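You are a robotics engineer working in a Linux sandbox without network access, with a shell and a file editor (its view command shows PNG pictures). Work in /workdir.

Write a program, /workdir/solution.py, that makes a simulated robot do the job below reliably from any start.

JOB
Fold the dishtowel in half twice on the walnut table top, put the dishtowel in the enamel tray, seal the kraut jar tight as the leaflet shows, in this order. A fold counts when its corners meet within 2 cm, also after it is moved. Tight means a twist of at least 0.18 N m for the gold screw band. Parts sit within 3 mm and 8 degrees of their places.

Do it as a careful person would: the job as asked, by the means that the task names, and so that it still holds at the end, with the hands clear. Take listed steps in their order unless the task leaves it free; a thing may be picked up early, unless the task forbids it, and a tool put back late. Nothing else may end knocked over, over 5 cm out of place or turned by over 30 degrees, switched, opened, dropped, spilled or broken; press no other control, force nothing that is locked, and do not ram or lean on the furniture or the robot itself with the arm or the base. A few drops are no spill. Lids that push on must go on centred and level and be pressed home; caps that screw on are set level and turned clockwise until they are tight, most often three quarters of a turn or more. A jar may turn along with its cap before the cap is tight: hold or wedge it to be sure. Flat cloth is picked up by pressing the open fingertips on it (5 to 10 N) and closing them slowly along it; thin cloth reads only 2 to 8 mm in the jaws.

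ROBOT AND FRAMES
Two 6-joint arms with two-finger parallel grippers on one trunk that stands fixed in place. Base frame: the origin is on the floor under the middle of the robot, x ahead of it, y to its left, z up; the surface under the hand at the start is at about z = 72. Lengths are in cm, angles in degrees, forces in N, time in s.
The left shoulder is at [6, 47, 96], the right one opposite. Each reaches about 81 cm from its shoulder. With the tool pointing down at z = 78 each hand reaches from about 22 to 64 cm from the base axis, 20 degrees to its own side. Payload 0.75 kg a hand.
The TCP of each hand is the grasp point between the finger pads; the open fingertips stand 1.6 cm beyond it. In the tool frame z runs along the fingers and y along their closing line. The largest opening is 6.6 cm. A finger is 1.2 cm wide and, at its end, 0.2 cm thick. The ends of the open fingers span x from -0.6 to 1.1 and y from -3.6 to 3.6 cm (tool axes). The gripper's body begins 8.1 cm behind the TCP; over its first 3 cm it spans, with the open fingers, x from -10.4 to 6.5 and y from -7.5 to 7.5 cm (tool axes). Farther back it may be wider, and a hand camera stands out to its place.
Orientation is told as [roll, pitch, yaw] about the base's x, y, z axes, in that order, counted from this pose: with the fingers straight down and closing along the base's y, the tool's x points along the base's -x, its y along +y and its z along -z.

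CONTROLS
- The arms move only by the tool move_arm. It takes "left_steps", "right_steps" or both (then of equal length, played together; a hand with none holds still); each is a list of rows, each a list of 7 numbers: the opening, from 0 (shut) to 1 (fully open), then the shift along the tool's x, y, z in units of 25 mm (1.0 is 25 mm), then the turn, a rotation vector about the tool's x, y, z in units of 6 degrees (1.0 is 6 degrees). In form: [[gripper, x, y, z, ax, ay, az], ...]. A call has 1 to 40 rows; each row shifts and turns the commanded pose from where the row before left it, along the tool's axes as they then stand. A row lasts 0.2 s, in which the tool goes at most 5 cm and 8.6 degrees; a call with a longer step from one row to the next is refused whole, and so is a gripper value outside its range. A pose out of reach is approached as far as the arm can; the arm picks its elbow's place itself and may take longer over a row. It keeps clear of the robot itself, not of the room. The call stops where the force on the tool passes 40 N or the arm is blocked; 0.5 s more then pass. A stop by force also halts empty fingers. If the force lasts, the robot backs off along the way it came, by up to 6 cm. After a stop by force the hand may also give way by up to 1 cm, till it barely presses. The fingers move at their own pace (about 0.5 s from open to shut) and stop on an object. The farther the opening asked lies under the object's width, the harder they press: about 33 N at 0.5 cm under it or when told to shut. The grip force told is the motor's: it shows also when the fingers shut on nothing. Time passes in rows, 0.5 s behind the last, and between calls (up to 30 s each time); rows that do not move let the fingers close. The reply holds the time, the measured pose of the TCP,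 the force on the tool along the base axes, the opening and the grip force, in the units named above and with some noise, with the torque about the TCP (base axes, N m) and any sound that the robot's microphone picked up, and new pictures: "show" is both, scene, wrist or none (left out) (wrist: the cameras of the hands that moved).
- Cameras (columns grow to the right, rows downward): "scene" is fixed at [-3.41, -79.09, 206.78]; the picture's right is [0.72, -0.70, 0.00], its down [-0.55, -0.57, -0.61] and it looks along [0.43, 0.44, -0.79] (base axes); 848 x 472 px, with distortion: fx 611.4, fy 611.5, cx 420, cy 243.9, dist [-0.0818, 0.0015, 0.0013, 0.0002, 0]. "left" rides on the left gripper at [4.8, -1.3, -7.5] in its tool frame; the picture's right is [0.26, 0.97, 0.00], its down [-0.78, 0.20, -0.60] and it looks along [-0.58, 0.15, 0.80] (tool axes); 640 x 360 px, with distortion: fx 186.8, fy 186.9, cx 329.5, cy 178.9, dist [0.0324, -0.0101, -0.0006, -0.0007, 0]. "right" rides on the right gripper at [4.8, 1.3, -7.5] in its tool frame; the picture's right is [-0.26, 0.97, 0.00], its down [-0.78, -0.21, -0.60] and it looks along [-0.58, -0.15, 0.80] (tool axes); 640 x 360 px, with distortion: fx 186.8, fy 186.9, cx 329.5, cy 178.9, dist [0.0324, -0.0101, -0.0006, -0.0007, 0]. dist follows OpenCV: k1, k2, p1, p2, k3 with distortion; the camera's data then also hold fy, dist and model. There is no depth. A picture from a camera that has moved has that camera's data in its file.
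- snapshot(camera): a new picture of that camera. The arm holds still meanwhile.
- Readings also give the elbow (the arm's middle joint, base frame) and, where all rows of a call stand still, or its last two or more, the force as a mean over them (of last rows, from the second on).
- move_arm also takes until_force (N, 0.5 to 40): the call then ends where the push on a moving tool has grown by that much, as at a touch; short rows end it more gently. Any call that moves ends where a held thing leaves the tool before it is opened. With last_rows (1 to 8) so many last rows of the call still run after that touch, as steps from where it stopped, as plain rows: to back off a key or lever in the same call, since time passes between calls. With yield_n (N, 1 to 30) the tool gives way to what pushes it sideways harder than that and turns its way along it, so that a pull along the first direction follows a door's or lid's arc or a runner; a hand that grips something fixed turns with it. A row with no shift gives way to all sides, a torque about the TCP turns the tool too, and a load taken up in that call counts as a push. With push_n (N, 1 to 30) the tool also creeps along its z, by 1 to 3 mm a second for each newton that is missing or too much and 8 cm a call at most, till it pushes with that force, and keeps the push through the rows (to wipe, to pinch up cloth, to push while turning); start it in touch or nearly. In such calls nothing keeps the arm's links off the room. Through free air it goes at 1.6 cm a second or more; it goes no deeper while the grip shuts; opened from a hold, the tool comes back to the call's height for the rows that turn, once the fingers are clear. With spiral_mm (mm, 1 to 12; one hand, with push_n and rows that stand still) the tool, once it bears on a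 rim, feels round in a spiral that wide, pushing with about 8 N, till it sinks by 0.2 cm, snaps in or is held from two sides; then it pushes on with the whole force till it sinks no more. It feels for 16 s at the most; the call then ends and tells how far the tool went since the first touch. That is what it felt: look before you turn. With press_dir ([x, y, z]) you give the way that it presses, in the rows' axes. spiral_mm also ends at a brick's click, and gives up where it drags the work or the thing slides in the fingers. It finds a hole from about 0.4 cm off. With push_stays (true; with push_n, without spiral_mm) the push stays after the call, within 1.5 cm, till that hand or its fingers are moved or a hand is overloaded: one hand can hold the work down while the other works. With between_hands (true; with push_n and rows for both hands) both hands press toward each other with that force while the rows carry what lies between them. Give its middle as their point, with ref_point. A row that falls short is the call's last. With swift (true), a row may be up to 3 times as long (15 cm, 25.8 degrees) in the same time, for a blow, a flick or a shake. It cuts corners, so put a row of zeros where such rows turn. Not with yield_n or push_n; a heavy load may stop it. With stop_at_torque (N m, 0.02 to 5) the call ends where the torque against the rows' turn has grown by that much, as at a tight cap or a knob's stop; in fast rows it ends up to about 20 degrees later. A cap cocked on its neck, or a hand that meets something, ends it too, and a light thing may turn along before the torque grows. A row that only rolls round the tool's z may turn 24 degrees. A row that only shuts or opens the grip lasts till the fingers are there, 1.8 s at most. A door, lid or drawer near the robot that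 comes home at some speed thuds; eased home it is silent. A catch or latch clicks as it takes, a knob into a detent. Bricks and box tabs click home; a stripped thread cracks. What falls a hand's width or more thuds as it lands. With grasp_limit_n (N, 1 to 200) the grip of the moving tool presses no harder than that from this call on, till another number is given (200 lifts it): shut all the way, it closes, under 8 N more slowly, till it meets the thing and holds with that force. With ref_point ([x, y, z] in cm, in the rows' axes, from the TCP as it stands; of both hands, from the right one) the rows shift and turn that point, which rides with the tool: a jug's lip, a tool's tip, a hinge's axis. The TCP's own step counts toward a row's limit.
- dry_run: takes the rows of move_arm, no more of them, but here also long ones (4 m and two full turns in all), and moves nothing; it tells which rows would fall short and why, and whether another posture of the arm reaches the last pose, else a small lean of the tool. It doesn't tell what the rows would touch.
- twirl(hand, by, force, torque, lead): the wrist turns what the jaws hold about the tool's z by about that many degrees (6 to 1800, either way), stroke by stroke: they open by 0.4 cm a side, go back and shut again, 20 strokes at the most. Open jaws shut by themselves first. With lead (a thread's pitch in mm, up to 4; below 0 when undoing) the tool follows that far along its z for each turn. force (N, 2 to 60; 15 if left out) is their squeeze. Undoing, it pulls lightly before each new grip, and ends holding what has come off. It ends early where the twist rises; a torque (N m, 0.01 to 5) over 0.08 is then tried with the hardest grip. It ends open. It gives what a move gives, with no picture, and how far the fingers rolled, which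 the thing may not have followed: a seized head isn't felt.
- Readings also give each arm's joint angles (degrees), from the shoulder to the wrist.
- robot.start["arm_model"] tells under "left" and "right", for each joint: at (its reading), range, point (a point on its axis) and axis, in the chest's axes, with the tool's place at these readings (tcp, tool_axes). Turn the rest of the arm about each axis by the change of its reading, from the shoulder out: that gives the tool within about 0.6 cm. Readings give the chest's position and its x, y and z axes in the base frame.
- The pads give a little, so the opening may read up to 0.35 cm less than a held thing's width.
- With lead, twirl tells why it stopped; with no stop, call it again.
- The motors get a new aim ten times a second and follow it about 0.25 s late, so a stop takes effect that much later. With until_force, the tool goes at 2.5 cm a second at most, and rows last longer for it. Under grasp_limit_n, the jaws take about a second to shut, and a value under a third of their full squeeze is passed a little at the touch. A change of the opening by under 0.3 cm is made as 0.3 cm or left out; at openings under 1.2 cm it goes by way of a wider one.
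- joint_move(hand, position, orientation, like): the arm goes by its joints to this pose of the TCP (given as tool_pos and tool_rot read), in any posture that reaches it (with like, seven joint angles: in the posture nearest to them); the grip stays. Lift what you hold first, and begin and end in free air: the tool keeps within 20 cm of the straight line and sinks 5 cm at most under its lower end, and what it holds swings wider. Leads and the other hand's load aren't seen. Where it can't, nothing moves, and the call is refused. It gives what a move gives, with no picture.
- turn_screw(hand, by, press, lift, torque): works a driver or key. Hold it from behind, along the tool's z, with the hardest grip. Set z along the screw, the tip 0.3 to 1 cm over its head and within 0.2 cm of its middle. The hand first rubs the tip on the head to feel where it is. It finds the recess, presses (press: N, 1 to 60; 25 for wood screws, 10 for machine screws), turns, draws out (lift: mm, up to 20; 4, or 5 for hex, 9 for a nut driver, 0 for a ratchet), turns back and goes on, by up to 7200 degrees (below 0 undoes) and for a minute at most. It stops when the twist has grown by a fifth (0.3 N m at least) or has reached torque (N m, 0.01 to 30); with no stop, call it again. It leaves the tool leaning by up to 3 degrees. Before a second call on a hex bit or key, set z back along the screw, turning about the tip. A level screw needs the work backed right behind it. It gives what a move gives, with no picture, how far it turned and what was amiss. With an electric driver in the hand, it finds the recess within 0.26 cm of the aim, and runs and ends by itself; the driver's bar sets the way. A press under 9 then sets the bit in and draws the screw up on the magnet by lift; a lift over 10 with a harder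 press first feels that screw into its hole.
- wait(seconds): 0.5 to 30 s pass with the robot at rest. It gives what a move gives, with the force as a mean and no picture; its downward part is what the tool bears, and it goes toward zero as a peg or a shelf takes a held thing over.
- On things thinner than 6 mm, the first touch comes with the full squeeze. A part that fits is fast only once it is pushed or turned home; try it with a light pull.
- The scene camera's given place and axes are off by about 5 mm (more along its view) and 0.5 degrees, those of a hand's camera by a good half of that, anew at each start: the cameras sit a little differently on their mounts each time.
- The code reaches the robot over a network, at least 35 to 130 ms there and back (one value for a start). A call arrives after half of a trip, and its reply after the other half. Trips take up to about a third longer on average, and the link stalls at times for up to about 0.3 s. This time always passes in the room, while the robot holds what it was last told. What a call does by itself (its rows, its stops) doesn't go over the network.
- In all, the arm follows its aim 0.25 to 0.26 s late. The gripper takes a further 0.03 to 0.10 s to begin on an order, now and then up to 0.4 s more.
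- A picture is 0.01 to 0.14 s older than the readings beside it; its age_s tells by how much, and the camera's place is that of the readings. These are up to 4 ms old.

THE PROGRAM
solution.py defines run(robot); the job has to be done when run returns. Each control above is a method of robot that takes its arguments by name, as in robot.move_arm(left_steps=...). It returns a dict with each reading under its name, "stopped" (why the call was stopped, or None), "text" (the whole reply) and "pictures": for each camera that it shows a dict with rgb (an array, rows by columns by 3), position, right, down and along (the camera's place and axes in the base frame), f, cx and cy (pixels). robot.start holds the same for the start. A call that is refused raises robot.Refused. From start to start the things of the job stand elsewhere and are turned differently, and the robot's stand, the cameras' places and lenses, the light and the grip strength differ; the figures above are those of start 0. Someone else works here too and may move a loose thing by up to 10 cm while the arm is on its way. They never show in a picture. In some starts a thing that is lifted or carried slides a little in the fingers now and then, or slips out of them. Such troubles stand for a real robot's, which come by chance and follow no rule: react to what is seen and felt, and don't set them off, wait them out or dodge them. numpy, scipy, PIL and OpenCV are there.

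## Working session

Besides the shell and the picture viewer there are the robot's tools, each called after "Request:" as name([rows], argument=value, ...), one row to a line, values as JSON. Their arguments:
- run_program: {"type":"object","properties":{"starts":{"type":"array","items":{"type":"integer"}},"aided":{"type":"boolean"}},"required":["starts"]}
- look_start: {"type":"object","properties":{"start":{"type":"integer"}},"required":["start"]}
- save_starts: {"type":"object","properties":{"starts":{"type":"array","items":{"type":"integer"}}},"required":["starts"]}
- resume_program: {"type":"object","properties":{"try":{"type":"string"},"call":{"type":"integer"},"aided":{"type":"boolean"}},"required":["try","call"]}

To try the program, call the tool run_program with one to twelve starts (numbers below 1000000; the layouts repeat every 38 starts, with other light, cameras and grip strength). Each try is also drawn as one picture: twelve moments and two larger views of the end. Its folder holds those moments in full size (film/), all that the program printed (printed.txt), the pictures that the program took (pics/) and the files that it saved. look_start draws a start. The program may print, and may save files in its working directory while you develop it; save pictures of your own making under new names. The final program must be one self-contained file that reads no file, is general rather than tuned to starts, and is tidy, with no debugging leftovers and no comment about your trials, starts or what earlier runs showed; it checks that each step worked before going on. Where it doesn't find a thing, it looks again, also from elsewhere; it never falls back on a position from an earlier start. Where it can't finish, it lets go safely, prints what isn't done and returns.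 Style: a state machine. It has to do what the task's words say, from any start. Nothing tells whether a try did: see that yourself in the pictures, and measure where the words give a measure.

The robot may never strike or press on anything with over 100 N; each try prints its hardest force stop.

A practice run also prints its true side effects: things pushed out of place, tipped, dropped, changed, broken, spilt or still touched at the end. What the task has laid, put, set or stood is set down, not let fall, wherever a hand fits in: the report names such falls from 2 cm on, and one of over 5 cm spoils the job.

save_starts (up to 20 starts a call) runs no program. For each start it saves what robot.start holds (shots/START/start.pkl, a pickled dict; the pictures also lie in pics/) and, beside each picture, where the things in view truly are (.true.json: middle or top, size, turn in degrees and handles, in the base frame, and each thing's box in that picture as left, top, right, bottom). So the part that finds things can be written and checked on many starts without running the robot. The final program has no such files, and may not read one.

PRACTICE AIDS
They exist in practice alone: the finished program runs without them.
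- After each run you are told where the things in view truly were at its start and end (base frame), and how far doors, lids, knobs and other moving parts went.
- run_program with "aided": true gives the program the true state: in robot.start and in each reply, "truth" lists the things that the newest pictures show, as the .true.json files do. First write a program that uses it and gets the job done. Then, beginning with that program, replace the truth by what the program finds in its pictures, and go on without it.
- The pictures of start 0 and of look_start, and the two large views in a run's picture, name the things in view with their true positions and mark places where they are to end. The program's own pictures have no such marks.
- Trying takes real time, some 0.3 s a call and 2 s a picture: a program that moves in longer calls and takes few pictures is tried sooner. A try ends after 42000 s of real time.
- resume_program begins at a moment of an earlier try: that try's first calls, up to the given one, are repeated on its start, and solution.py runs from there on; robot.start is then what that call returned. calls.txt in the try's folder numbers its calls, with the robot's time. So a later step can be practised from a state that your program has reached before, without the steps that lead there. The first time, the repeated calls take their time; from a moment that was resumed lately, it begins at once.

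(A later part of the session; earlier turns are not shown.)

```bash
cd /workdir && cat src/f_hand.py dev/harness.py
```

```text
# ---------------------------------------------------------------- handling the round things

GRIPS = {       # radius, the stretch of the body's height that the fingertips may take, and the force
    "jar": (2.55, 10.2, 11.2, 200), "weight": (0.475, 0.95, 2.0, 20), "gasket": (2.55, 0.13, 0.4, 14),
    "lid": (1.19, 1.1, 2.0, 20), "band": (2.88, 0.5, 1.5, 200), "bung": (1.1, 1.15, 1.6, 12),
    "chamber": (1.6, 2.0, 3.6, 16), "bell": (0.95, 2.2, 2.7, 10), "cap": (1.9, 0.4, 1.2, 14),
}
OVERVIEW = ((33, 18), (31, 36), (35, 53), (52, 53), (66, 47), (49, 35), (64, 28), (50, 16))


def grip_opening(name):
    return min(2 * GRIPS[name][0] + 1.4, JAWS)


def nominal_load(name, slant):
    """A body in the frame of a tool that grips it at this angle to its axis."""
    _, low, high, _ = GRIPS[name]
    axis = UP @ tool_axes(0, slant)
    height = (low + high) / 2 + ((high - low) / 2 - 0.62 * abs(axis[0])) * axis[2]
    beyond = (UP - axis * axis[2]) * 0.55 / max(abs(axis[0]), 0.5)
    return Body(name, FINGER * UP - beyond - axis * height, axis)


def bringing(load, target, axes):
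    """The tool pose, turned as little as can be from these axes, that has its load at a target."""
    axes = swing(axes @ load.axis, target.axis) @ axes
    return target.foot - axes @ load.foot, axes


class Handler:
    """Moves the hands among the things, and the round things with the left hand."""

    def __init__(self, rig, scene):
        self.rig, self.scene, self.arm = rig, scene, rig.left
        self.load = None        # the body in the left hand, in the tool's frame

    def load_of(self, arm):
        return self.load if arm is self.arm else None

    def plan_for(self, arm):
        self.scene.mind_hand(next(other for other in self.rig.arms if other is not arm).goal)

    def hopping(self, way, margins, openings, load):
        """The poses of a way, raised where they would have less room than the margins."""
        lifts, steps = np.zeros(len(way)), np.arange(len(way))
        for k in steps:
            while lifts[k] < 20:
                lack = margins[k] - min(self.scene.room(raised(way[k], lifts[k]), width, load=load) for width in openings)
                if lack <= 0:
                    break
                lifts[k] += max(lack, 0.5)
        lifts = np.max(lifts - 2.0 * np.maximum(np.abs(steps - steps[:, None]) - 1, 0), 1)
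        return [raised(step, lift) for step, lift in zip(way, lifts)]

    def travel(self, arm, pose, opening=None, look=False):
        """Take a hand to a pose, over whatever is in the way."""
        self.plan_for(arm)
        start, opening = arm.goal, arm.opening if opening is None else opening
        load = self.load_of(arm)
        count = int(max(norm(pose[0] - start[0]) / 2.7, arm.turn_to(pose) / 6.4)) + 1
        way, arm.goal = [start] + arm.path(pose, count), start
        margins = [min(1.5, *(norm(p[:2] - end[:2]) / 2 + norm(turn_of(axes.T @ r)) / 12 - 0.3 for end, axes in (start, pose)))
                   for p, r in way]
        way = self.hopping(way, margins, [arm.width] if load else [arm.width, opening], load)
        for position, axes in way[1:-1]:
            position -= unit(at_height(position - arm.shoulder, 0)) * max(0, 3 - arm.stretch(position, axes))
        way = way[int(way[0][0][2] == start[0][2]):] + [pose] * int(way[-1][0][2] > pose[0][2] + 0.01)
        plans = {arm: [(*step, opening) for step in way]}
        return self.rig.move_and_look(plans, speed=20)[0] if look else self.rig.move(plans, speed=20, still=1)

    def viewpoint(self, arm, spot, distance, steep, heading):
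        """A pose that sees a spot, as near as can be to this angle from the vertical and this heading."""
        self.plan_for(arm)
        sight = unit((1.8, 0, FINGER) - arm.mount[0])
        options = itertools.product(range(-180, 180, 15), range(-45, 46, 15), (0, 4, 8))
        for spin, lean, more in sorted(options, key=lambda o: abs(o[0]) / 4 + abs(o[1]) + 4 * o[2]):
            axes = tool_axes(heading + spin, steep + lean - angle(sight, UP))
            pose = spot - axes @ (arm.mount[0] + sight * (distance + more)), axes
            if arm.stretch(*pose) > 4 and self.scene.room(pose, JAWS, load=self.load_of(arm)) > 1.5 and arm.reaches(*pose):
                return pose
        raise Trouble("there is no way to look at " + str(spot.round()))

    def look_at(self, arm, *sight):
        return self.travel(arm, self.viewpoint(arm, *sight), None if self.load_of(arm) else JAWS, look=True)

    def overview(self):
        return [self.look_at(self.arm, np.array([x, y, TABLE]), 27, 5, 100 if x > 45 else 60) for x, y in OVERVIEW]

    def inspect(self, name):
        """Look at a body from close by, and search for it if it is not where it was."""
        last = self.scene.bodies.get(name)
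        for distance, span in ((16, 2), (25, 14)) * bool(last):
            heading = bearing(last.middle - self.arm.shoulder)
            views = [self.look_at(self.arm, last.middle, distance, 22, heading + spin) for spin in (60, -15)]
            if self.scene.search(name, views, (last.middle - span - 6, last.middle + span + 6), SURE):
                return self.scene.bodies[name]
        self.scene.bodies.pop(name, None)
        if self.scene.search(name, self.overview()):
            raise Trouble(f"the {name} is somewhere else")
        raise Trouble(f"the {name} is not to be found")

    def strain(self, load, pose):
        """By how much the arm is too straight: there its friction reads as a force that stops it."""
        return max(0, (11 if load.name == "jar" else 5.5) - self.arm.stretch(*pose))

    def best_pose(self, load, target, heading, without=()):
        """A roomy and reachable tool pose that has a load at a target, near a heading; or None."""
        self.plan_for(self.arm)
        frame = turn(UP * bearing(target.axis)) @ turn(Y * target.lean)
        opening, options = grip_opening(load.name), []
        for spin in range(0, 360, 12):
            pose = bringing(load, target, frame @ tool_axes(spin) @ swing(load.axis, -UP))
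            if angle(pose[1][:, 2], -UP) < 62 and abs(pose[1][2, 1]) < 0.3 and self.arm.stretch(*pose) > 2.5:
                room = min(self.scene.room(raised(pose, lift), opening, (load.name, *without)) for lift in (0, 4))
                cost = abs(wrap(bearing(np.cross(pose[1][:, 1], UP)) - heading)) / 90 - 3 * min(room, 0.6)
                cost += self.strain(load, pose) / 4
                options += [(cost, pose)] * bool(room > 0)
        return next((pose for _, pose in sorted(options, key=lambda option: option[0])
                     if self.arm.reaches(*pose) and self.arm.reaches(*raised(pose, 4))), None)

    def grasps(self, body, limit=180, without=("peg",)):
        """Ways to pick a body up, as pairs of the load that it makes and the tool's pose; the best first."""
        found = []
        for slant in sorted({*range(-180, 181, 10), -15, -5, 5, 15}):
            if abs(slant) <= limit and abs(abs(slant) - body.lean) <= 50:
                load = nominal_load(body.name, slant)
                if pose := self.best_pose(load, body, bearing(body.middle - self.arm.shoulder) + 30, without):
                    found.append((abs(slant) + 7 * self.strain(load, pose), load, pose))
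        return [grasp[1:] for grasp in sorted(found, key=lambda grasp: grasp[0])]

    def pick(self, load, pose):
        """Pick a body up and hold it just clear of where it was."""
        rig, arm, name = self.rig, self.arm, load.name
        body, (radius, _, _, force) = self.scene.bodies[name], GRIPS[name]
        hover = body.hull()[:, 2].max() + 1.2 - (pose[0] + FINGER * pose[1][:, 2])[2]
        view = self.travel(arm, raised(pose, hover), grip_opening(name), look=True)
        others, slack = self.scene.others(), (1, 1, 0.08) + ((1, 1, 5) if 12 < body.lean < 168 else (0.1, 0.1, 0.1))
        body = body.aligned([view], others, 0.8).fitted([view], others, slack)
        log('low look', describe(body)) #DEV
        if body.merit < SURE - 0.3 * (name == "jar"):
            raise Trouble(f"the {name} is no longer there")
        pose = bringing(load, body, pose[1])
        rig.move({arm: [raised(pose, hover - 0.6)]}, speed=6, still=1)
        rig.settle([arm], 0.15, 2)
        rig.move({arm: [pose]}, speed=5, still=1)
        rig.settle([arm], 0.08, 3)
        load = body.seen_from(arm.pose)
        log('at grasp', round(arm.error(), 2), load.foot, arm.force) #DEV
        rig.grip([arm], 0, 0, grasp_limit_n=force)
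        log('gripped', arm.width) #DEV
        if not radius < arm.width < 2 * radius + 0.3:
            self.release(name)
            raise Trouble(f"the {name} is not in the fingers")
        self.load = load.moved(-Y * load.middle[1])
        del self.scene.bodies[name]

    def held(self):
        return self.load.carried(self.arm.pose)

    def measure_load(self, views, base=()):
        """Fit the load to the views; it may have slid in the fingers."""
        name, frame, others = self.load.name, self.arm.pose[1], self.scene.others()
        fit = self.held().fitted(views, others, (0.1, 0.1, 0.1, 0.5, 1.5, 0.5), (3, 2, 2, 1.5, 1.5), frame)
        if fit.merit < 0.75:
            guesses = [self.held().moved(0, turn(frame[:, 1] * lean)).aligned(views, others, 1.0, frame[:, [0, 2, 1]])
                       for lean in (0, -8, 8, -18, 18)]
            slid = max(guesses, key=lambda guess: guess.merit).fitted(views, others, (0.5, 0.1, 0.5, 1, 8, 1), frame=frame)
            fit = slid if slid.merit > fit.merit + 0.06 else fit
        self.load = fit.seen_from(self.arm.pose)
        log('load', self.load.foot, self.load.axis, 'merit', round(fit.merit, 2), 'w', self.arm.width, describe(fit)) #DEV
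        if self.arm.width < GRIPS[name][0]:
            raise Trouble(f"the {name} has slipped out")

    def release(self, name, gap=1.2):
        """Open the fingers and draw the hand up."""
        opening = min(max(self.arm.width, 2 * GRIPS[name][0]) + gap, JAWS)
        if self.load:
            self.scene.bodies[name], self.load = self.held(), None
        self.rig.grip([self.arm], opening, opening)
        self.rig.move({self.arm: [raised(self.arm.pose, 1.0)]}, speed=4, free=False)
        self.rig.move({self.arm: [raised(self.arm.goal, 3.5)]}, speed=8, still=1)

    def free_spots(self, name, avoid):
        """Places on the table within easy reach and away from a point, the best first."""
        spots = grid((self.scene.near_edge + 4, 12), (58, 56), 2.0, TABLE + 0.5).reshape(-1, 3)
        gaps = self.scene.gaps(spots, (name,))
        reach, last = norm((spots - self.arm.shoulder)[:, :2]), self.scene.bodies[name].middle
        cost = 0.05 * norm(spots - last) + np.maximum(7 - gaps, 0) + 0.3 * np.maximum(np.abs(reach - 42) - 7, 0)
        cost += 0.6 * np.maximum(16 - norm(spots - avoid), 0)
        return spots[np.argsort(cost)[:9:3]]

    def relay(self, body, leans, avoid):
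        """Put a body down at a handier place, with the first of these leans that can be had."""
        grasps, spots = self.grasps(body), self.free_spots(body.name, avoid)
        for lean, (load, pose), spot, spin in itertools.product(leans, grasps, spots, (0, 180, 90, -90)):
            heading = bearing(spot - self.arm.shoulder)
            target = Body(body.name, spot, turn(np.cross(UP, toward(heading + spin)) * lean) @ UP).resting(TABLE)
            if (lean or not spin) and abs(angle(load.axis, -UP) - lean) < 50 and (down := self.best_pose(load, target, heading)):
                self.pick(load, pose)
                return self.put_down(target, down[1])
        raise Trouble(f"there is no way to move the {body.name}")

    def lift(self):
        self.measure_load(self.rig.move_and_look({self.arm: [raised(self.arm.goal, 1.8)]}, speed=5))

    def put_down(self, target, axes):
        self.lift()
        self.measure_load([self.travel(self.arm, raised(bringing(self.load, target, axes), 1.5), look=True)])
        pose = bringing(self.load, target, axes)
        self.rig.move({self.arm: [raised(pose, 0.3)]}, speed=5, still=1)
        self.rig.settle([self.arm], 0.1, 2)
        self.rig.move({self.arm: [(*raised(pose, -0.1), None, -UP)]}, speed=3, free=False, still=1)
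        self.release(target.name)

    def jar_route(self):
        """Points along a way among the things to a place where both hands can work at the jar."""
        jar = self.scene.bodies["jar"]
        points = grid((self.scene.near_edge + 6, -8), (78, 50), 1.0, TABLE + 1.2)
        index, points = np.arange(points[..., 0].size).reshape(points.shape[:2]), points.reshape(-1, 3)
        gaps = self.scene.gaps(points, ("jar",)) - jar.radius
        reach = norm((points - self.arm.shoulder)[:, :2])
        toll = np.interp(gaps, (0.3, 0.7, 2), (40, 6, 1)) + np.interp(reach, (58, 70, 74), (0, 2, 200))
        a, b = np.hstack([[index[:-1, 1:-1].ravel(), np.roll(index, (-i, -j), (0, 1))[:-1, 1:-1].ravel()]
                          for i, j in ((0, 1), (1, 0), (1, 1), (1, -1))])
        graph = sparse.csr_matrix(((toll[a] + toll[b]) / 2 * norm(points[a] - points[b]), (a, b)), (len(points),) * 2)
        way, previous = sparse.csgraph.dijkstra(graph, False, norm(points - jar.foot).argmin(), True)
        cost = (0.03 * way + np.maximum(reach - 49, 0) ** 2 / 4 + np.maximum(8 - gaps, 0) ** 2 / 3 + 0.3 * np.maximum(points[:, 0] - 46, 0)
                + 0.5 * np.maximum(norm((points - self.rig.right.shoulder)[:, :2]) - 72, 0))
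        route = [cost.argmin()]
        while previous[route[0]] >= 0:
            route.insert(0, previous[route[0]])
        return ndimage.uniform_filter1d(np.vstack([jar.foot, points[route]]), 3, 0, mode="nearest")

    def move_jar(self):
        rig, arm, jar = self.rig, self.arm, self.inspect("jar")
        route = self.jar_route()
        for name in PARTS:
            if name in self.scene.bodies and norm((self.scene.bodies[name].middle - route[-1])[:2]) < 11 and name != "gasket":
                self.relay(self.inspect(name), (0, 90), route[-1])
        route = self.jar_route()
        log('route', route[0], route[-1], len(route)) #DEV
        for load, pose in self.grasps(jar, 50):
            way = [bringing(load, Body("jar", at_height(point, jar.foot[2])), pose[1]) for point in route[::-2][::-1]]
            if all(arm.reaches(*raised(step, 4)) and self.scene.room(step, JAWS, ("jar",)) > 0.5 for step in way):
                break
        else:
            raise Trouble("there is no way to move the jar")
        self.pick(load, pose)
        down = at_height(way[-1][0], arm.goal[0][2]), arm.goal[1]
        way = [(at_height(position, down[0][2] + 0.7), down[1]) for position, _ in [arm.goal] + way]
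        way = [(*step, None, 6 * UP) for step in self.hopping(way, [0.4] * len(way), [arm.width], self.load)]
        log('jar lifts', max(w[0][2] for w in way) - down[0][2]) #DEV
        rig.move({arm: way[:1]}, speed=3, free=False, still=1)
        log('jar up', arm.pose[0] - arm.goal[0]) #DEV
        rig.move({arm: way[1:]}, speed=9, free=False, still=1)
        log('jar there', arm.pose[0] - arm.goal[0], arm.width, arm.force) #DEV
        rig.move({arm: [(*down, None, -UP)]}, speed=2, free=False, still=2)
        self.release("jar")


# ================================================================ DEV HARNESS
import os, pickle, time, traceback
np.set_printoptions(precision=2, suppress=True, linewidth=200)
START = int(os.getcwd().split("start")[-1].split("_")[0]) if "start" in os.getcwd() else -1
LOGF = open('log.txt', 'w') if START >= 0 else None
NAMES=dict(weight='stoneware pickle weight',gasket='orange jar gasket',lid='white airlock lid',band='gold screw band',bung='black rubber bung',chamber='clear airlock chamber',bell='green airlock bell',cap='red airlock cap',jar='kraut jar',board='airlock parts board',tray='enamel tray',towel='dishtowel',leaflet='kraut jar leaflet',table='walnut table top')
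class Tap:
    def __init__(s, r): s.r = r; s.start = r.start; s.Refused = r.Refused; s.log = [('start', {}, r.start, None)]; s.last = r.start; s.T = {}; s.rig = None; s.up(r.start); s.kept = []
    def up(s, r):
        for t in r.get('truth') or []: s.T[t['name']] = t
    def __getattr__(s, n):
        def f(**k):
            r = getattr(s.r, n)(**k); s.up(r)
            s.log.append((n, k, r, [(a.aim.copy(), a.goal, a.band.copy()) for a in s.rig.arms] if s.rig else None))
            if 'time_s' in r: s.last = r
            if r.get('stopped'): log('   STOP', r['stopped'][:150])
            for key in r:
                if 'out of reach' in key: log('   SHORT', key[:10], str(r[key])[:200])
                if any(w in key for w in ('sound', 'heard', 'click', 'microphone')): log('   SOUND', key, r[key])
            return r
        return f
TAP = None
def log(*a):
    if LOGF: print(f"[{len(TAP.log)-1} t{TAP.last['time_s']:.0f}]" if TAP else '', *a, file=LOGF, flush=True)
def describe(b):
    t = TAP.T.get(NAMES.get(b.name))
    return f"{b.name} {b.middle.round(1)} lean {b.lean:.0f} m{b.merit:.2f}" + (f" err {b.middle - t['centre']} T{t['tilt']}" if t else '')
def true_offset(n):
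    t, j = TAP.T.get(NAMES[n]), TAP.T.get('kraut jar')
    return t and j and f"{np.subtract(t['centre'], j['centre'])[:2]} z{t['foot_top_z'][0] - 72:.1f} T{t['tilt']}"
def keep(sealer, views, base):
    h = sealer.handler
    TAP.kept.append((len(TAP.log) - 1, sealer.part, base.name, [(v.arm.name, v.eye.copy()) for v in views], {n: (b.foot, b.axis) for n, b in h.scene.bodies.items()}, h.load and (h.held().foot, h.held().axis)))
def cached_calibration(rig, force=False):
    f = f'/workdir/dev/cal/{START}.v2'
    if os.path.exists(f) and not force:
        cal, features, tray = pickle.load(open(f, 'rb')); views = []
        for a, c in zip(rig.arms, cal): a.offsets, a.sag, a.mount, a.white = c
    else:
        views = survey(rig); features = calibrate(rig.arms, views)
        for a in rig.arms: balance_white(a, views)
        s = Scene(); s.add_tray(views); tray = s.boxes['tray']; tray = tray.middle, tray.half * 2, tray.axes
        pickle.dump(([(a.offsets, a.sag, a.mount, a.white) for a in rig.arms], features, tray), open(f, 'wb'))
    pickle.dump([(a.offsets, a.sag, a.mount) for a in rig.arms], open('cal.pkl', 'wb'))
    for a in rig.arms: a.goal = a.pose
    scene = Scene(); scene.boxes |= find_leaflet(features); scene.boxes['tray'] = Box(*tray)
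    return scene, views
def run(robot):
    global TAP
    TAP = Tap(robot)
    try: experiment(TAP)
    except Exception: log(traceback.format_exc()); print(traceback.format_exc()[-300:])
    finally: pickle.dump(TAP.log, open('log.pkl', 'wb')); pickle.dump(TAP.kept, open('kept.pkl', 'wb'))
def new_rig(tap):
    tap.rig = Rig(tap); return tap.rig
```

```bash
cd /workdir && cat src/g_seal.py dev/z1.py
```

```text
# ---------------------------------------------------------------- sealing the jar

SEATS = {       # what a part goes on, the height over that one's foot where it enters, how far it is led in, where it ends
    "weight": ("jar", 11.5, 2.3, 9.2), "gasket": ("jar", 11.5, 0, 11.2), "lid": ("jar", 11.5, 0, 11.15),
    "band": ("lid", 0.9, 1.0, -0.75), "bung": ("lid", 2.0, 1.0, 1.0), "chamber": ("bung", 1.9, 1.5, 0.35),
    "bell": ("chamber", 5.1, 2.1, 2.3), "cap": ("chamber", 5.1, 0.6, 4.3),
}
TIGHT = 0.24        # N m, with a margin over what the leaflet asks for


class Sealer:
    """Fits the parts to the jar with the left hand, while the right hand's camera watches from the side."""

    def __init__(self, handler):
        self.handler, self.rig, self.scene, self.arm = handler, handler.rig, handler.scene, handler.arm
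        self.stack = ["jar"]                # the jar and what is fitted to it
        self.side_shift = np.zeros(3)       # by how much the two arms disagree at the jar
        self.turned, self.idle_twist = 0, None

    @property
    def part(self):
        return PARTS[len(self.stack) - 1]

    def landmarks(self):
        return [self.scene.bodies[name] for name in self.stack if name not in ("weight", "bell")]

    def occluders(self):
        return self.scene.others() + ([self.handler.held()] if self.handler.load else [])

    def shift_stack(self, shift):
        for name in {*self.stack, *PARTS[len(self.stack) - 1:][:1]} & set(self.scene.bodies):
            if name in self.stack or self.scene.bodies[name].foot[2] > TABLE + 8:
                self.scene.bodies[name] = self.scene.bodies[name].moved(shift)

    def target(self, height):
        return Body(self.part, self.scene.bodies[SEATS[self.part][0]].at(height))

    def height(self):
        return self.handler.held().foot[2] - self.target(0).foot[2]

    def holding(self, height):
        return bringing(self.handler.load, self.target(height), self.arm.goal[1])

    def upright(self, point, spin):
        """The pose of a vertical tool with its fingertips at a point."""
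        return point + UP * FINGER, tool_axes(bearing(point - self.arm.shoulder) + spin)

    def take_post(self, distance):
        right, spot = self.rig.right, self.scene.bodies["jar"].at(13)
        pose = self.handler.viewpoint(right, spot, distance, 76, bearing(spot - right.shoulder) + 25)
        if norm(pose[0] - right.goal[0]) > 2:
            self.handler.travel(right, pose, JAWS)

    def look_down(self):
        """Two views from opposite sides, in which the camera's own errors cancel."""
        jar, load = self.scene.bodies["jar"], self.handler.load
        top = max(body.at(body.height)[2] for body in self.scene.others() if norm((body.foot - jar.foot)[:2]) < 3)
        pose = self.upright(at_height(jar.foot, top + 3.4 + (load.foot[2] - FINGER if load else 0)), 60)
        views = [self.handler.travel(self.arm, pose, None if load else JAWS, look=True)]
        self.rig.roll(self.arm, 180)
        views.append(self.rig.look(self.arm))
        self.rig.roll(self.arm, -180)
        for view in views * bool(load):
            view.mask(load.carried(view.tool).hull())
        return views

    def locate(self):
        """Find out exactly where the jar and what is on it stand. Returns the views."""
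        for _ in range(3):
            before, views = self.scene.bodies["jar"], self.look_down()
            for span in (3.2, 0.6, 0.15):
                shift, merit = best_shift(self.landmarks(), views, self.scene.others(), span)
                self.shift_stack(shift)
            jar = self.scene.bodies["jar"]
            log('locate', jar.foot - before.foot, round(merit, 2), describe(jar)) #DEV
            if merit < 0.3:
                try:
                    before = self.handler.inspect("jar")
                finally:
                    found, self.scene.bodies["jar"] = self.scene.bodies.get("jar", jar), jar
                    self.shift_stack(at_height(found.foot - jar.foot, 0))
            elif norm(jar.foot - before.foot) < 1.0:
                for body in self.landmarks()[-2:]:
                    lean = 3 if body.name == "chamber" else 0.1
                    self.scene.bodies[body.name] = body.fitted(views, self.scene.others(), (0.2, 0.2, 0.03, lean, lean, 0.1), (2, 2, 1.5))
                return views
        raise Trouble("the jar does not keep its place")

    def side_view(self):
        """The right hand's view, made to agree with the left hand on where the jar is."""
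        self.take_post(25)
        side = self.rig.look(self.rig.right)
        side.eye = side.eye + self.side_shift
        side.mask_finger(self.arm.pose, self.arm.width, np.sign((side.eye - self.arm.pose[0]) @ self.arm.pose[1][:, 1]))
        for span in (0.6, 0.12):
            shift, merit = best_shift(self.landmarks(), [side], self.occluders(), span, side.axes)
            side.eye, self.side_shift = side.eye - shift, self.side_shift - shift
        log('side', self.side_shift, round(merit, 2)) #DEV
        return side

    def fetch(self):
        handler, name = self.handler, self.part
        self.take_post(36)
        for _ in range(3):
            body = self.scene.bodies.get(name)
            on_jar = body and body.foot[2] > TABLE + 8
            body = body if on_jar else handler.inspect(name)
            log('inspected', describe(body)) #DEV
            limit = {"weight": 0, "band": 0, "gasket": 40, "chamber": 60}.get(name, 60 if body.lean > 30 else 20)
            heading = bearing(self.target(0).foot - self.arm.shoulder) + (155 if name == "band" else 40)
            for load, pose in handler.grasps(body, limit, self.stack if on_jar else ("peg",) * (name == "gasket")):
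                if over := handler.best_pose(load, self.target(SEATS[name][1]), heading, self.stack):
                    handler.pick(load, pose)
                    handler.lift()
                    return handler.travel(self.arm, bringing(handler.load, self.target(SEATS[name][1] + 1.6), over[1]))
            handler.relay(body, (0, 90) if body.lean < 120 else (90, 100), self.scene.bodies["jar"].foot)
        raise Trouble(f"the {name} cannot be taken as it lies")

    def line_up(self, afresh):
        """Hold the part just over its place, having made sure that the jar is still there."""
        rig, arm, handler, entry = self.rig, self.arm, self.handler, SEATS[self.part][1]
        axes = arm.goal[1]
        for _ in range(2):
            if afresh:
                self.locate()
                handler.travel(arm, bringing(handler.load, self.target(entry + 1.6), axes))
            self.take_post(25)
            above = rig.move_and_look({arm: [self.holding(entry + 0.8)]}, speed=4)[0]
            shift, merit = best_shift(self.landmarks(), [above], self.occluders(), 1.2)
            before, side = self.side_shift, self.side_view()
            log('still there', shift, round(merit, 2), self.side_shift - before) #DEV
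            keep(self, [above, side], self.scene.bodies[SEATS[self.part][0]]) #DEV
            if afresh or (norm(shift) < 0.45 and merit > 0.15 and norm(self.side_shift - before) < 0.3):
                break
            afresh = True
        handler.measure_load([above, side])
        rig.move({arm: [self.holding(entry + 0.25)]}, speed=3, still=1)
        rig.settle([arm], 0.05, 4)

    def insert(self):
        """Lower the part onto its place and stir it about until it sinks in."""
        rig, arm, handler = self.rig, self.arm, self.handler
        _, entry, depth, _ = SEATS[self.part]
        st = lambda tag: log(tag, handler.held().foot - self.target(entry).foot, arm.force, true_offset(self.part)) #DEV
        st('over') #DEV
        pose = self.holding(entry - min(depth, 0.25))
        rig.move({arm: [pose, (*pose, None, -UP * 1.5 * bool(depth))]}, speed=2, free=False, still=2)
        st('down') #DEV
        if not depth:
            return
        for k, radius in enumerate(np.linspace(0.25, 0.7, 7)):
            if self.height() < entry - 0.2:
                break
            foot = handler.held().foot
            rig.play({arm: arm.stirring_rows(foot, 0.7 * at_height(self.target(0).foot - foot, 0), radius, 137 * k)})
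            st(f'stir {radius:.2f}') #DEV
        if self.height() < entry - 0.2:
            pose = at_height(arm.pose[0], self.holding(entry - depth)[0][2]), arm.goal[1]
            rig.move({arm: [pose, (*pose, None, -UP * (1.5 if self.part in ("weight", "bell") else 4))]}, speed=2, free=False, still=2)
            st('sunk') #DEV
        if self.height() > entry - max(0.3, depth - 0.45):
            raise Trouble(f"the {self.part} does not go in")

    def let_go(self):
        """Release the part, which is then taken to lie in its place."""
        off = at_height(self.handler.held().foot - self.target(0).foot, 0)
        self.rig.move({self.arm: [(self.arm.pose[0], self.arm.goal[1])]}, speed=2, free=False, still=1)
        self.handler.release(self.part, 0.6 if self.part == "weight" else 1.2)
        if self.part == "band":
            self.shift_stack(off)
        self.scene.bodies[self.part] = self.target(SEATS[self.part][3])
        log('let go', true_offset(self.part)) #DEV

    def twist(self, degrees, pace, push):
        """Turn the band while pressing the jar to the table. Returns the twist beyond that of running free."""
        rig, arm = self.rig, self.arm
        rig.move({arm: [(arm.pose[0] - 0.2 * UP, arm.goal[1], None, -UP * push)]}, speed=2, free=False, still=1, may_stop=True)
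        before, height = arm.q[5], arm.pose[0][2]
        rig.roll(arm, degrees, pace, stop_at_torque=TIGHT + 0.1)
        self.turned += abs(arm.q[5] - before)
        if self.idle_twist is None:
            self.idle_twist = np.clip(arm.torque[2], 0.05, 0.2)
        log('twist', degrees, push, round(arm.q[5]), round(arm.pose[0][2] - height, 2), round(self.height(), 2), arm.torque, arm.force, TAP.T['gold screw band']['yaw'], TAP.T['kraut jar']['yaw'], true_offset('band')) #DEV
        if self.height() < -1.55 or arm.width < 5:
            raise Trouble("the fingers have slid on the band")
        return TIGHT if rig.stopped and "torque" in rig.stopped else arm.torque[2] - self.idle_twist

    def screw(self):
        """One stroke of screwing the band on. Returns whether it is tight."""
        rig, arm, handler = self.rig, self.arm, self.handler
        if not handler.load:
            band = self.scene.bodies["band"]
            self.scene.bodies["band"] = band = band.moved(UP * max(0.6 - self.turned / 850, 0))
            rig.roll(arm, min(arm.q[5] - 155, -1))
            handler.pick(nominal_load("band", 0), self.upright(band.at(0.5), 155))
            self.shift_stack(at_height(handler.held().foot - self.target(0).foot, 0))
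        tight = False
        while arm.q[5] > -140 and not tight:
            if self.twist(min(arm.q[5] + 160, 60 if self.turned > 300 else 110), 15, 6) > 0.09 or self.turned > 620:
                for push in (12, 15, 18):
                    if tight := arm.q[5] > -150 and self.twist(15, 4, push) >= TIGHT:
                        break
        self.let_go()
        return tight and self.turned > 240

    def centre(self):
        """Squeeze the part together with the neck, which is just as wide, so that it drops into place."""
        rig, arm, jar = self.rig, self.arm, self.scene.bodies["jar"]
        rig.move({arm: [(*self.upright(jar.at(14.5), 60), JAWS)]}, still=1)
        for spin in (60, 0, -60):
            rig.move({arm: [self.upright(jar.at(10.4), spin)]}, speed=10, still=1)
            rig.grip([arm], 0, 0, grasp_limit_n=14)
            rig.grip([arm], JAWS)
        rig.move({arm: [raised(arm.goal, 4)]}, speed=10)
        log('centred', true_offset(self.part)) #DEV

    def press_home(self, body, most):
        """Push a part in with the fingertips on its top. Returns whether it was heard to snap."""
        rig, arm = self.rig, self.arm
        pose, heard = self.upright(body.at(body.height), 60), False
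        rig.move({arm: [(*raised(pose, 3), 1.0 * (body.name != "chamber")), raised(pose, 1.2)]}, speed=8, still=1)
        rig.settle([arm], 0.08, 3)
        for push in range(2, most + 1, 4):
            reply = rig.move({arm: [(*pose, None, -UP * push)]}, speed=3, free=False, still=2, may_stop=True)
            log('push', push, arm.pose[0] - pose[0], arm.force, true_offset(self.part)) #DEV
            if (heard := "heard" in reply) or rig.stopped or arm.force[2] > 34:
                break
        rig.move({arm: [(arm.pose[0], pose[1]), raised(pose, 3)]}, speed=6, free=False)
        return heard

    def examine(self):
        """The part as it is seen to lie on the jar, and how far that is from its place."""
        views = self.locate() + [self.side_view()]
        keep(self, views[1:], self.scene.bodies[SEATS[self.part][0]]) #DEV
        others, place = self.scene.others(), self.target(SEATS[self.part][3])
        body = place.aligned(views[:2], others, 1.0).aligned(views, others, 0.6, np.eye(3)[:, [2, 0, 1]])
        body = body.fitted(views, others, (0.2, 0.2, 0.2, 3, 3, 3))
        log('examined', body.middle - place.middle, describe(body), true_offset(self.part)) #DEV
        return body, body.middle - place.middle

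    def finish(self):
        """Check that the part is in its place, and help it there if it is not."""
        name, home = self.part, self.part != "cap"
        for _ in range(3):
            body, off = self.examine()
            if name != "weight" and body.merit < 0.25:
                del self.scene.bodies[name]
                raise Trouble(f"the {name} is not on the jar")
            placed = name == "weight" or (norm(off[:2]) < (0.4 if name == "bell" else 0.25) and abs(off[2]) < 0.35 and body.lean < 7)
            if placed and home:
                if name != "weight":
                    self.scene.bodies[name] = body if name == "chamber" else Body(name, at_height(body.foot, body.foot[2] - off[2]))
                return self.stack.append(name)
            self.scene.bodies[name] = body
            if name in ("gasket", "lid"):
                self.centre()
            elif name in ("bung", "chamber", "cap") and norm(off[:2]) < 0.5 and body.lean < 15:
                home = self.press_home(body, 26 if name == "cap" else 6) or home or self.arm.force[2] > 30
            else:
                break
        raise Trouble(f"the {name} does not sit right")
PUSH,TORQUE={0:(12,.3),3:(16,.3),6:(16,.5),4:(20,.4)}.get(START,(16,.35))
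def dump_towel(rig,h,views):
    R=rig.right; c,A,k=find_rectangle(views,'towel',(30,40),72.2,((15,-40),(75,35))); h.scene.near_edge=c[0]-17
    p=at_height(c+[-2,-14,0],TABLE+.2+FINGER); B=tool_axes(90,0); tray=h.scene.boxes['tray'].middle
    h.travel(R,(p+UP*3,B),6)
    for k in range(3):
        rig.move({R:[(p,B,6),(p,B,None,-UP*10)]},speed=5,free=False,still=1); rig.grip([R],4,2,0,0); rig.move({R:[(p+UP*3,B)]},speed=6,free=False,may_stop=True)
        if R.width>.1: break
    q=np.array([min(tray[0],50),tray[1]-6,84]); rig.move({R:[(p+[0,-8,8],B),(q,B),(q+[0,-8,-2],B)]},free=False,may_stop=True); rig.grip([R],JAWS); rig.move({R:[(np.array([36,-30,95.]),tool_axes(60,20))]})
def start_job(tap):
    rig=new_rig(tap); scene,views=cached_calibration(rig); h=Handler(rig,scene); L,R=rig.arms
    rig.move({R:[(np.array([34,-24,96.]),tool_axes(45,10))]})
    views=h.overview()
    for n in ['jar']+PARTS: log(describe(scene.bodies[n]) if scene.search(n,views) else 'MISSING '+n)
    scene.add_board(views); log('board',scene.boxes['board'].middle,tap.T.get(NAMES['board'],{}).get('centre'))
    return rig,scene,h,views
def experiment(tap):
    rig,scene,h,views=start_job(tap); L,R=rig.arms
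    views=views+[h.look_at(R,np.array([45,-8,72.]),32,10,60)]
    dump_towel(rig,h,views)
    for k in range(4):
        try: h.move_jar(); break
        except Trouble as e:
            log('TROUBLE',e); h.release('jar')
    s=Sealer(h); s.measure_stack(s.look_down())
    for n in PARTS:
        log('=====',n)
        for k in range(3):
            try: s.fit(n); break
            except Trouble as e:
                log('TROUBLE',e)
                if h.load:
                    if L.width>.3: raise
                    h.load=None; scene.search(n,h.overview())
        else: return
```

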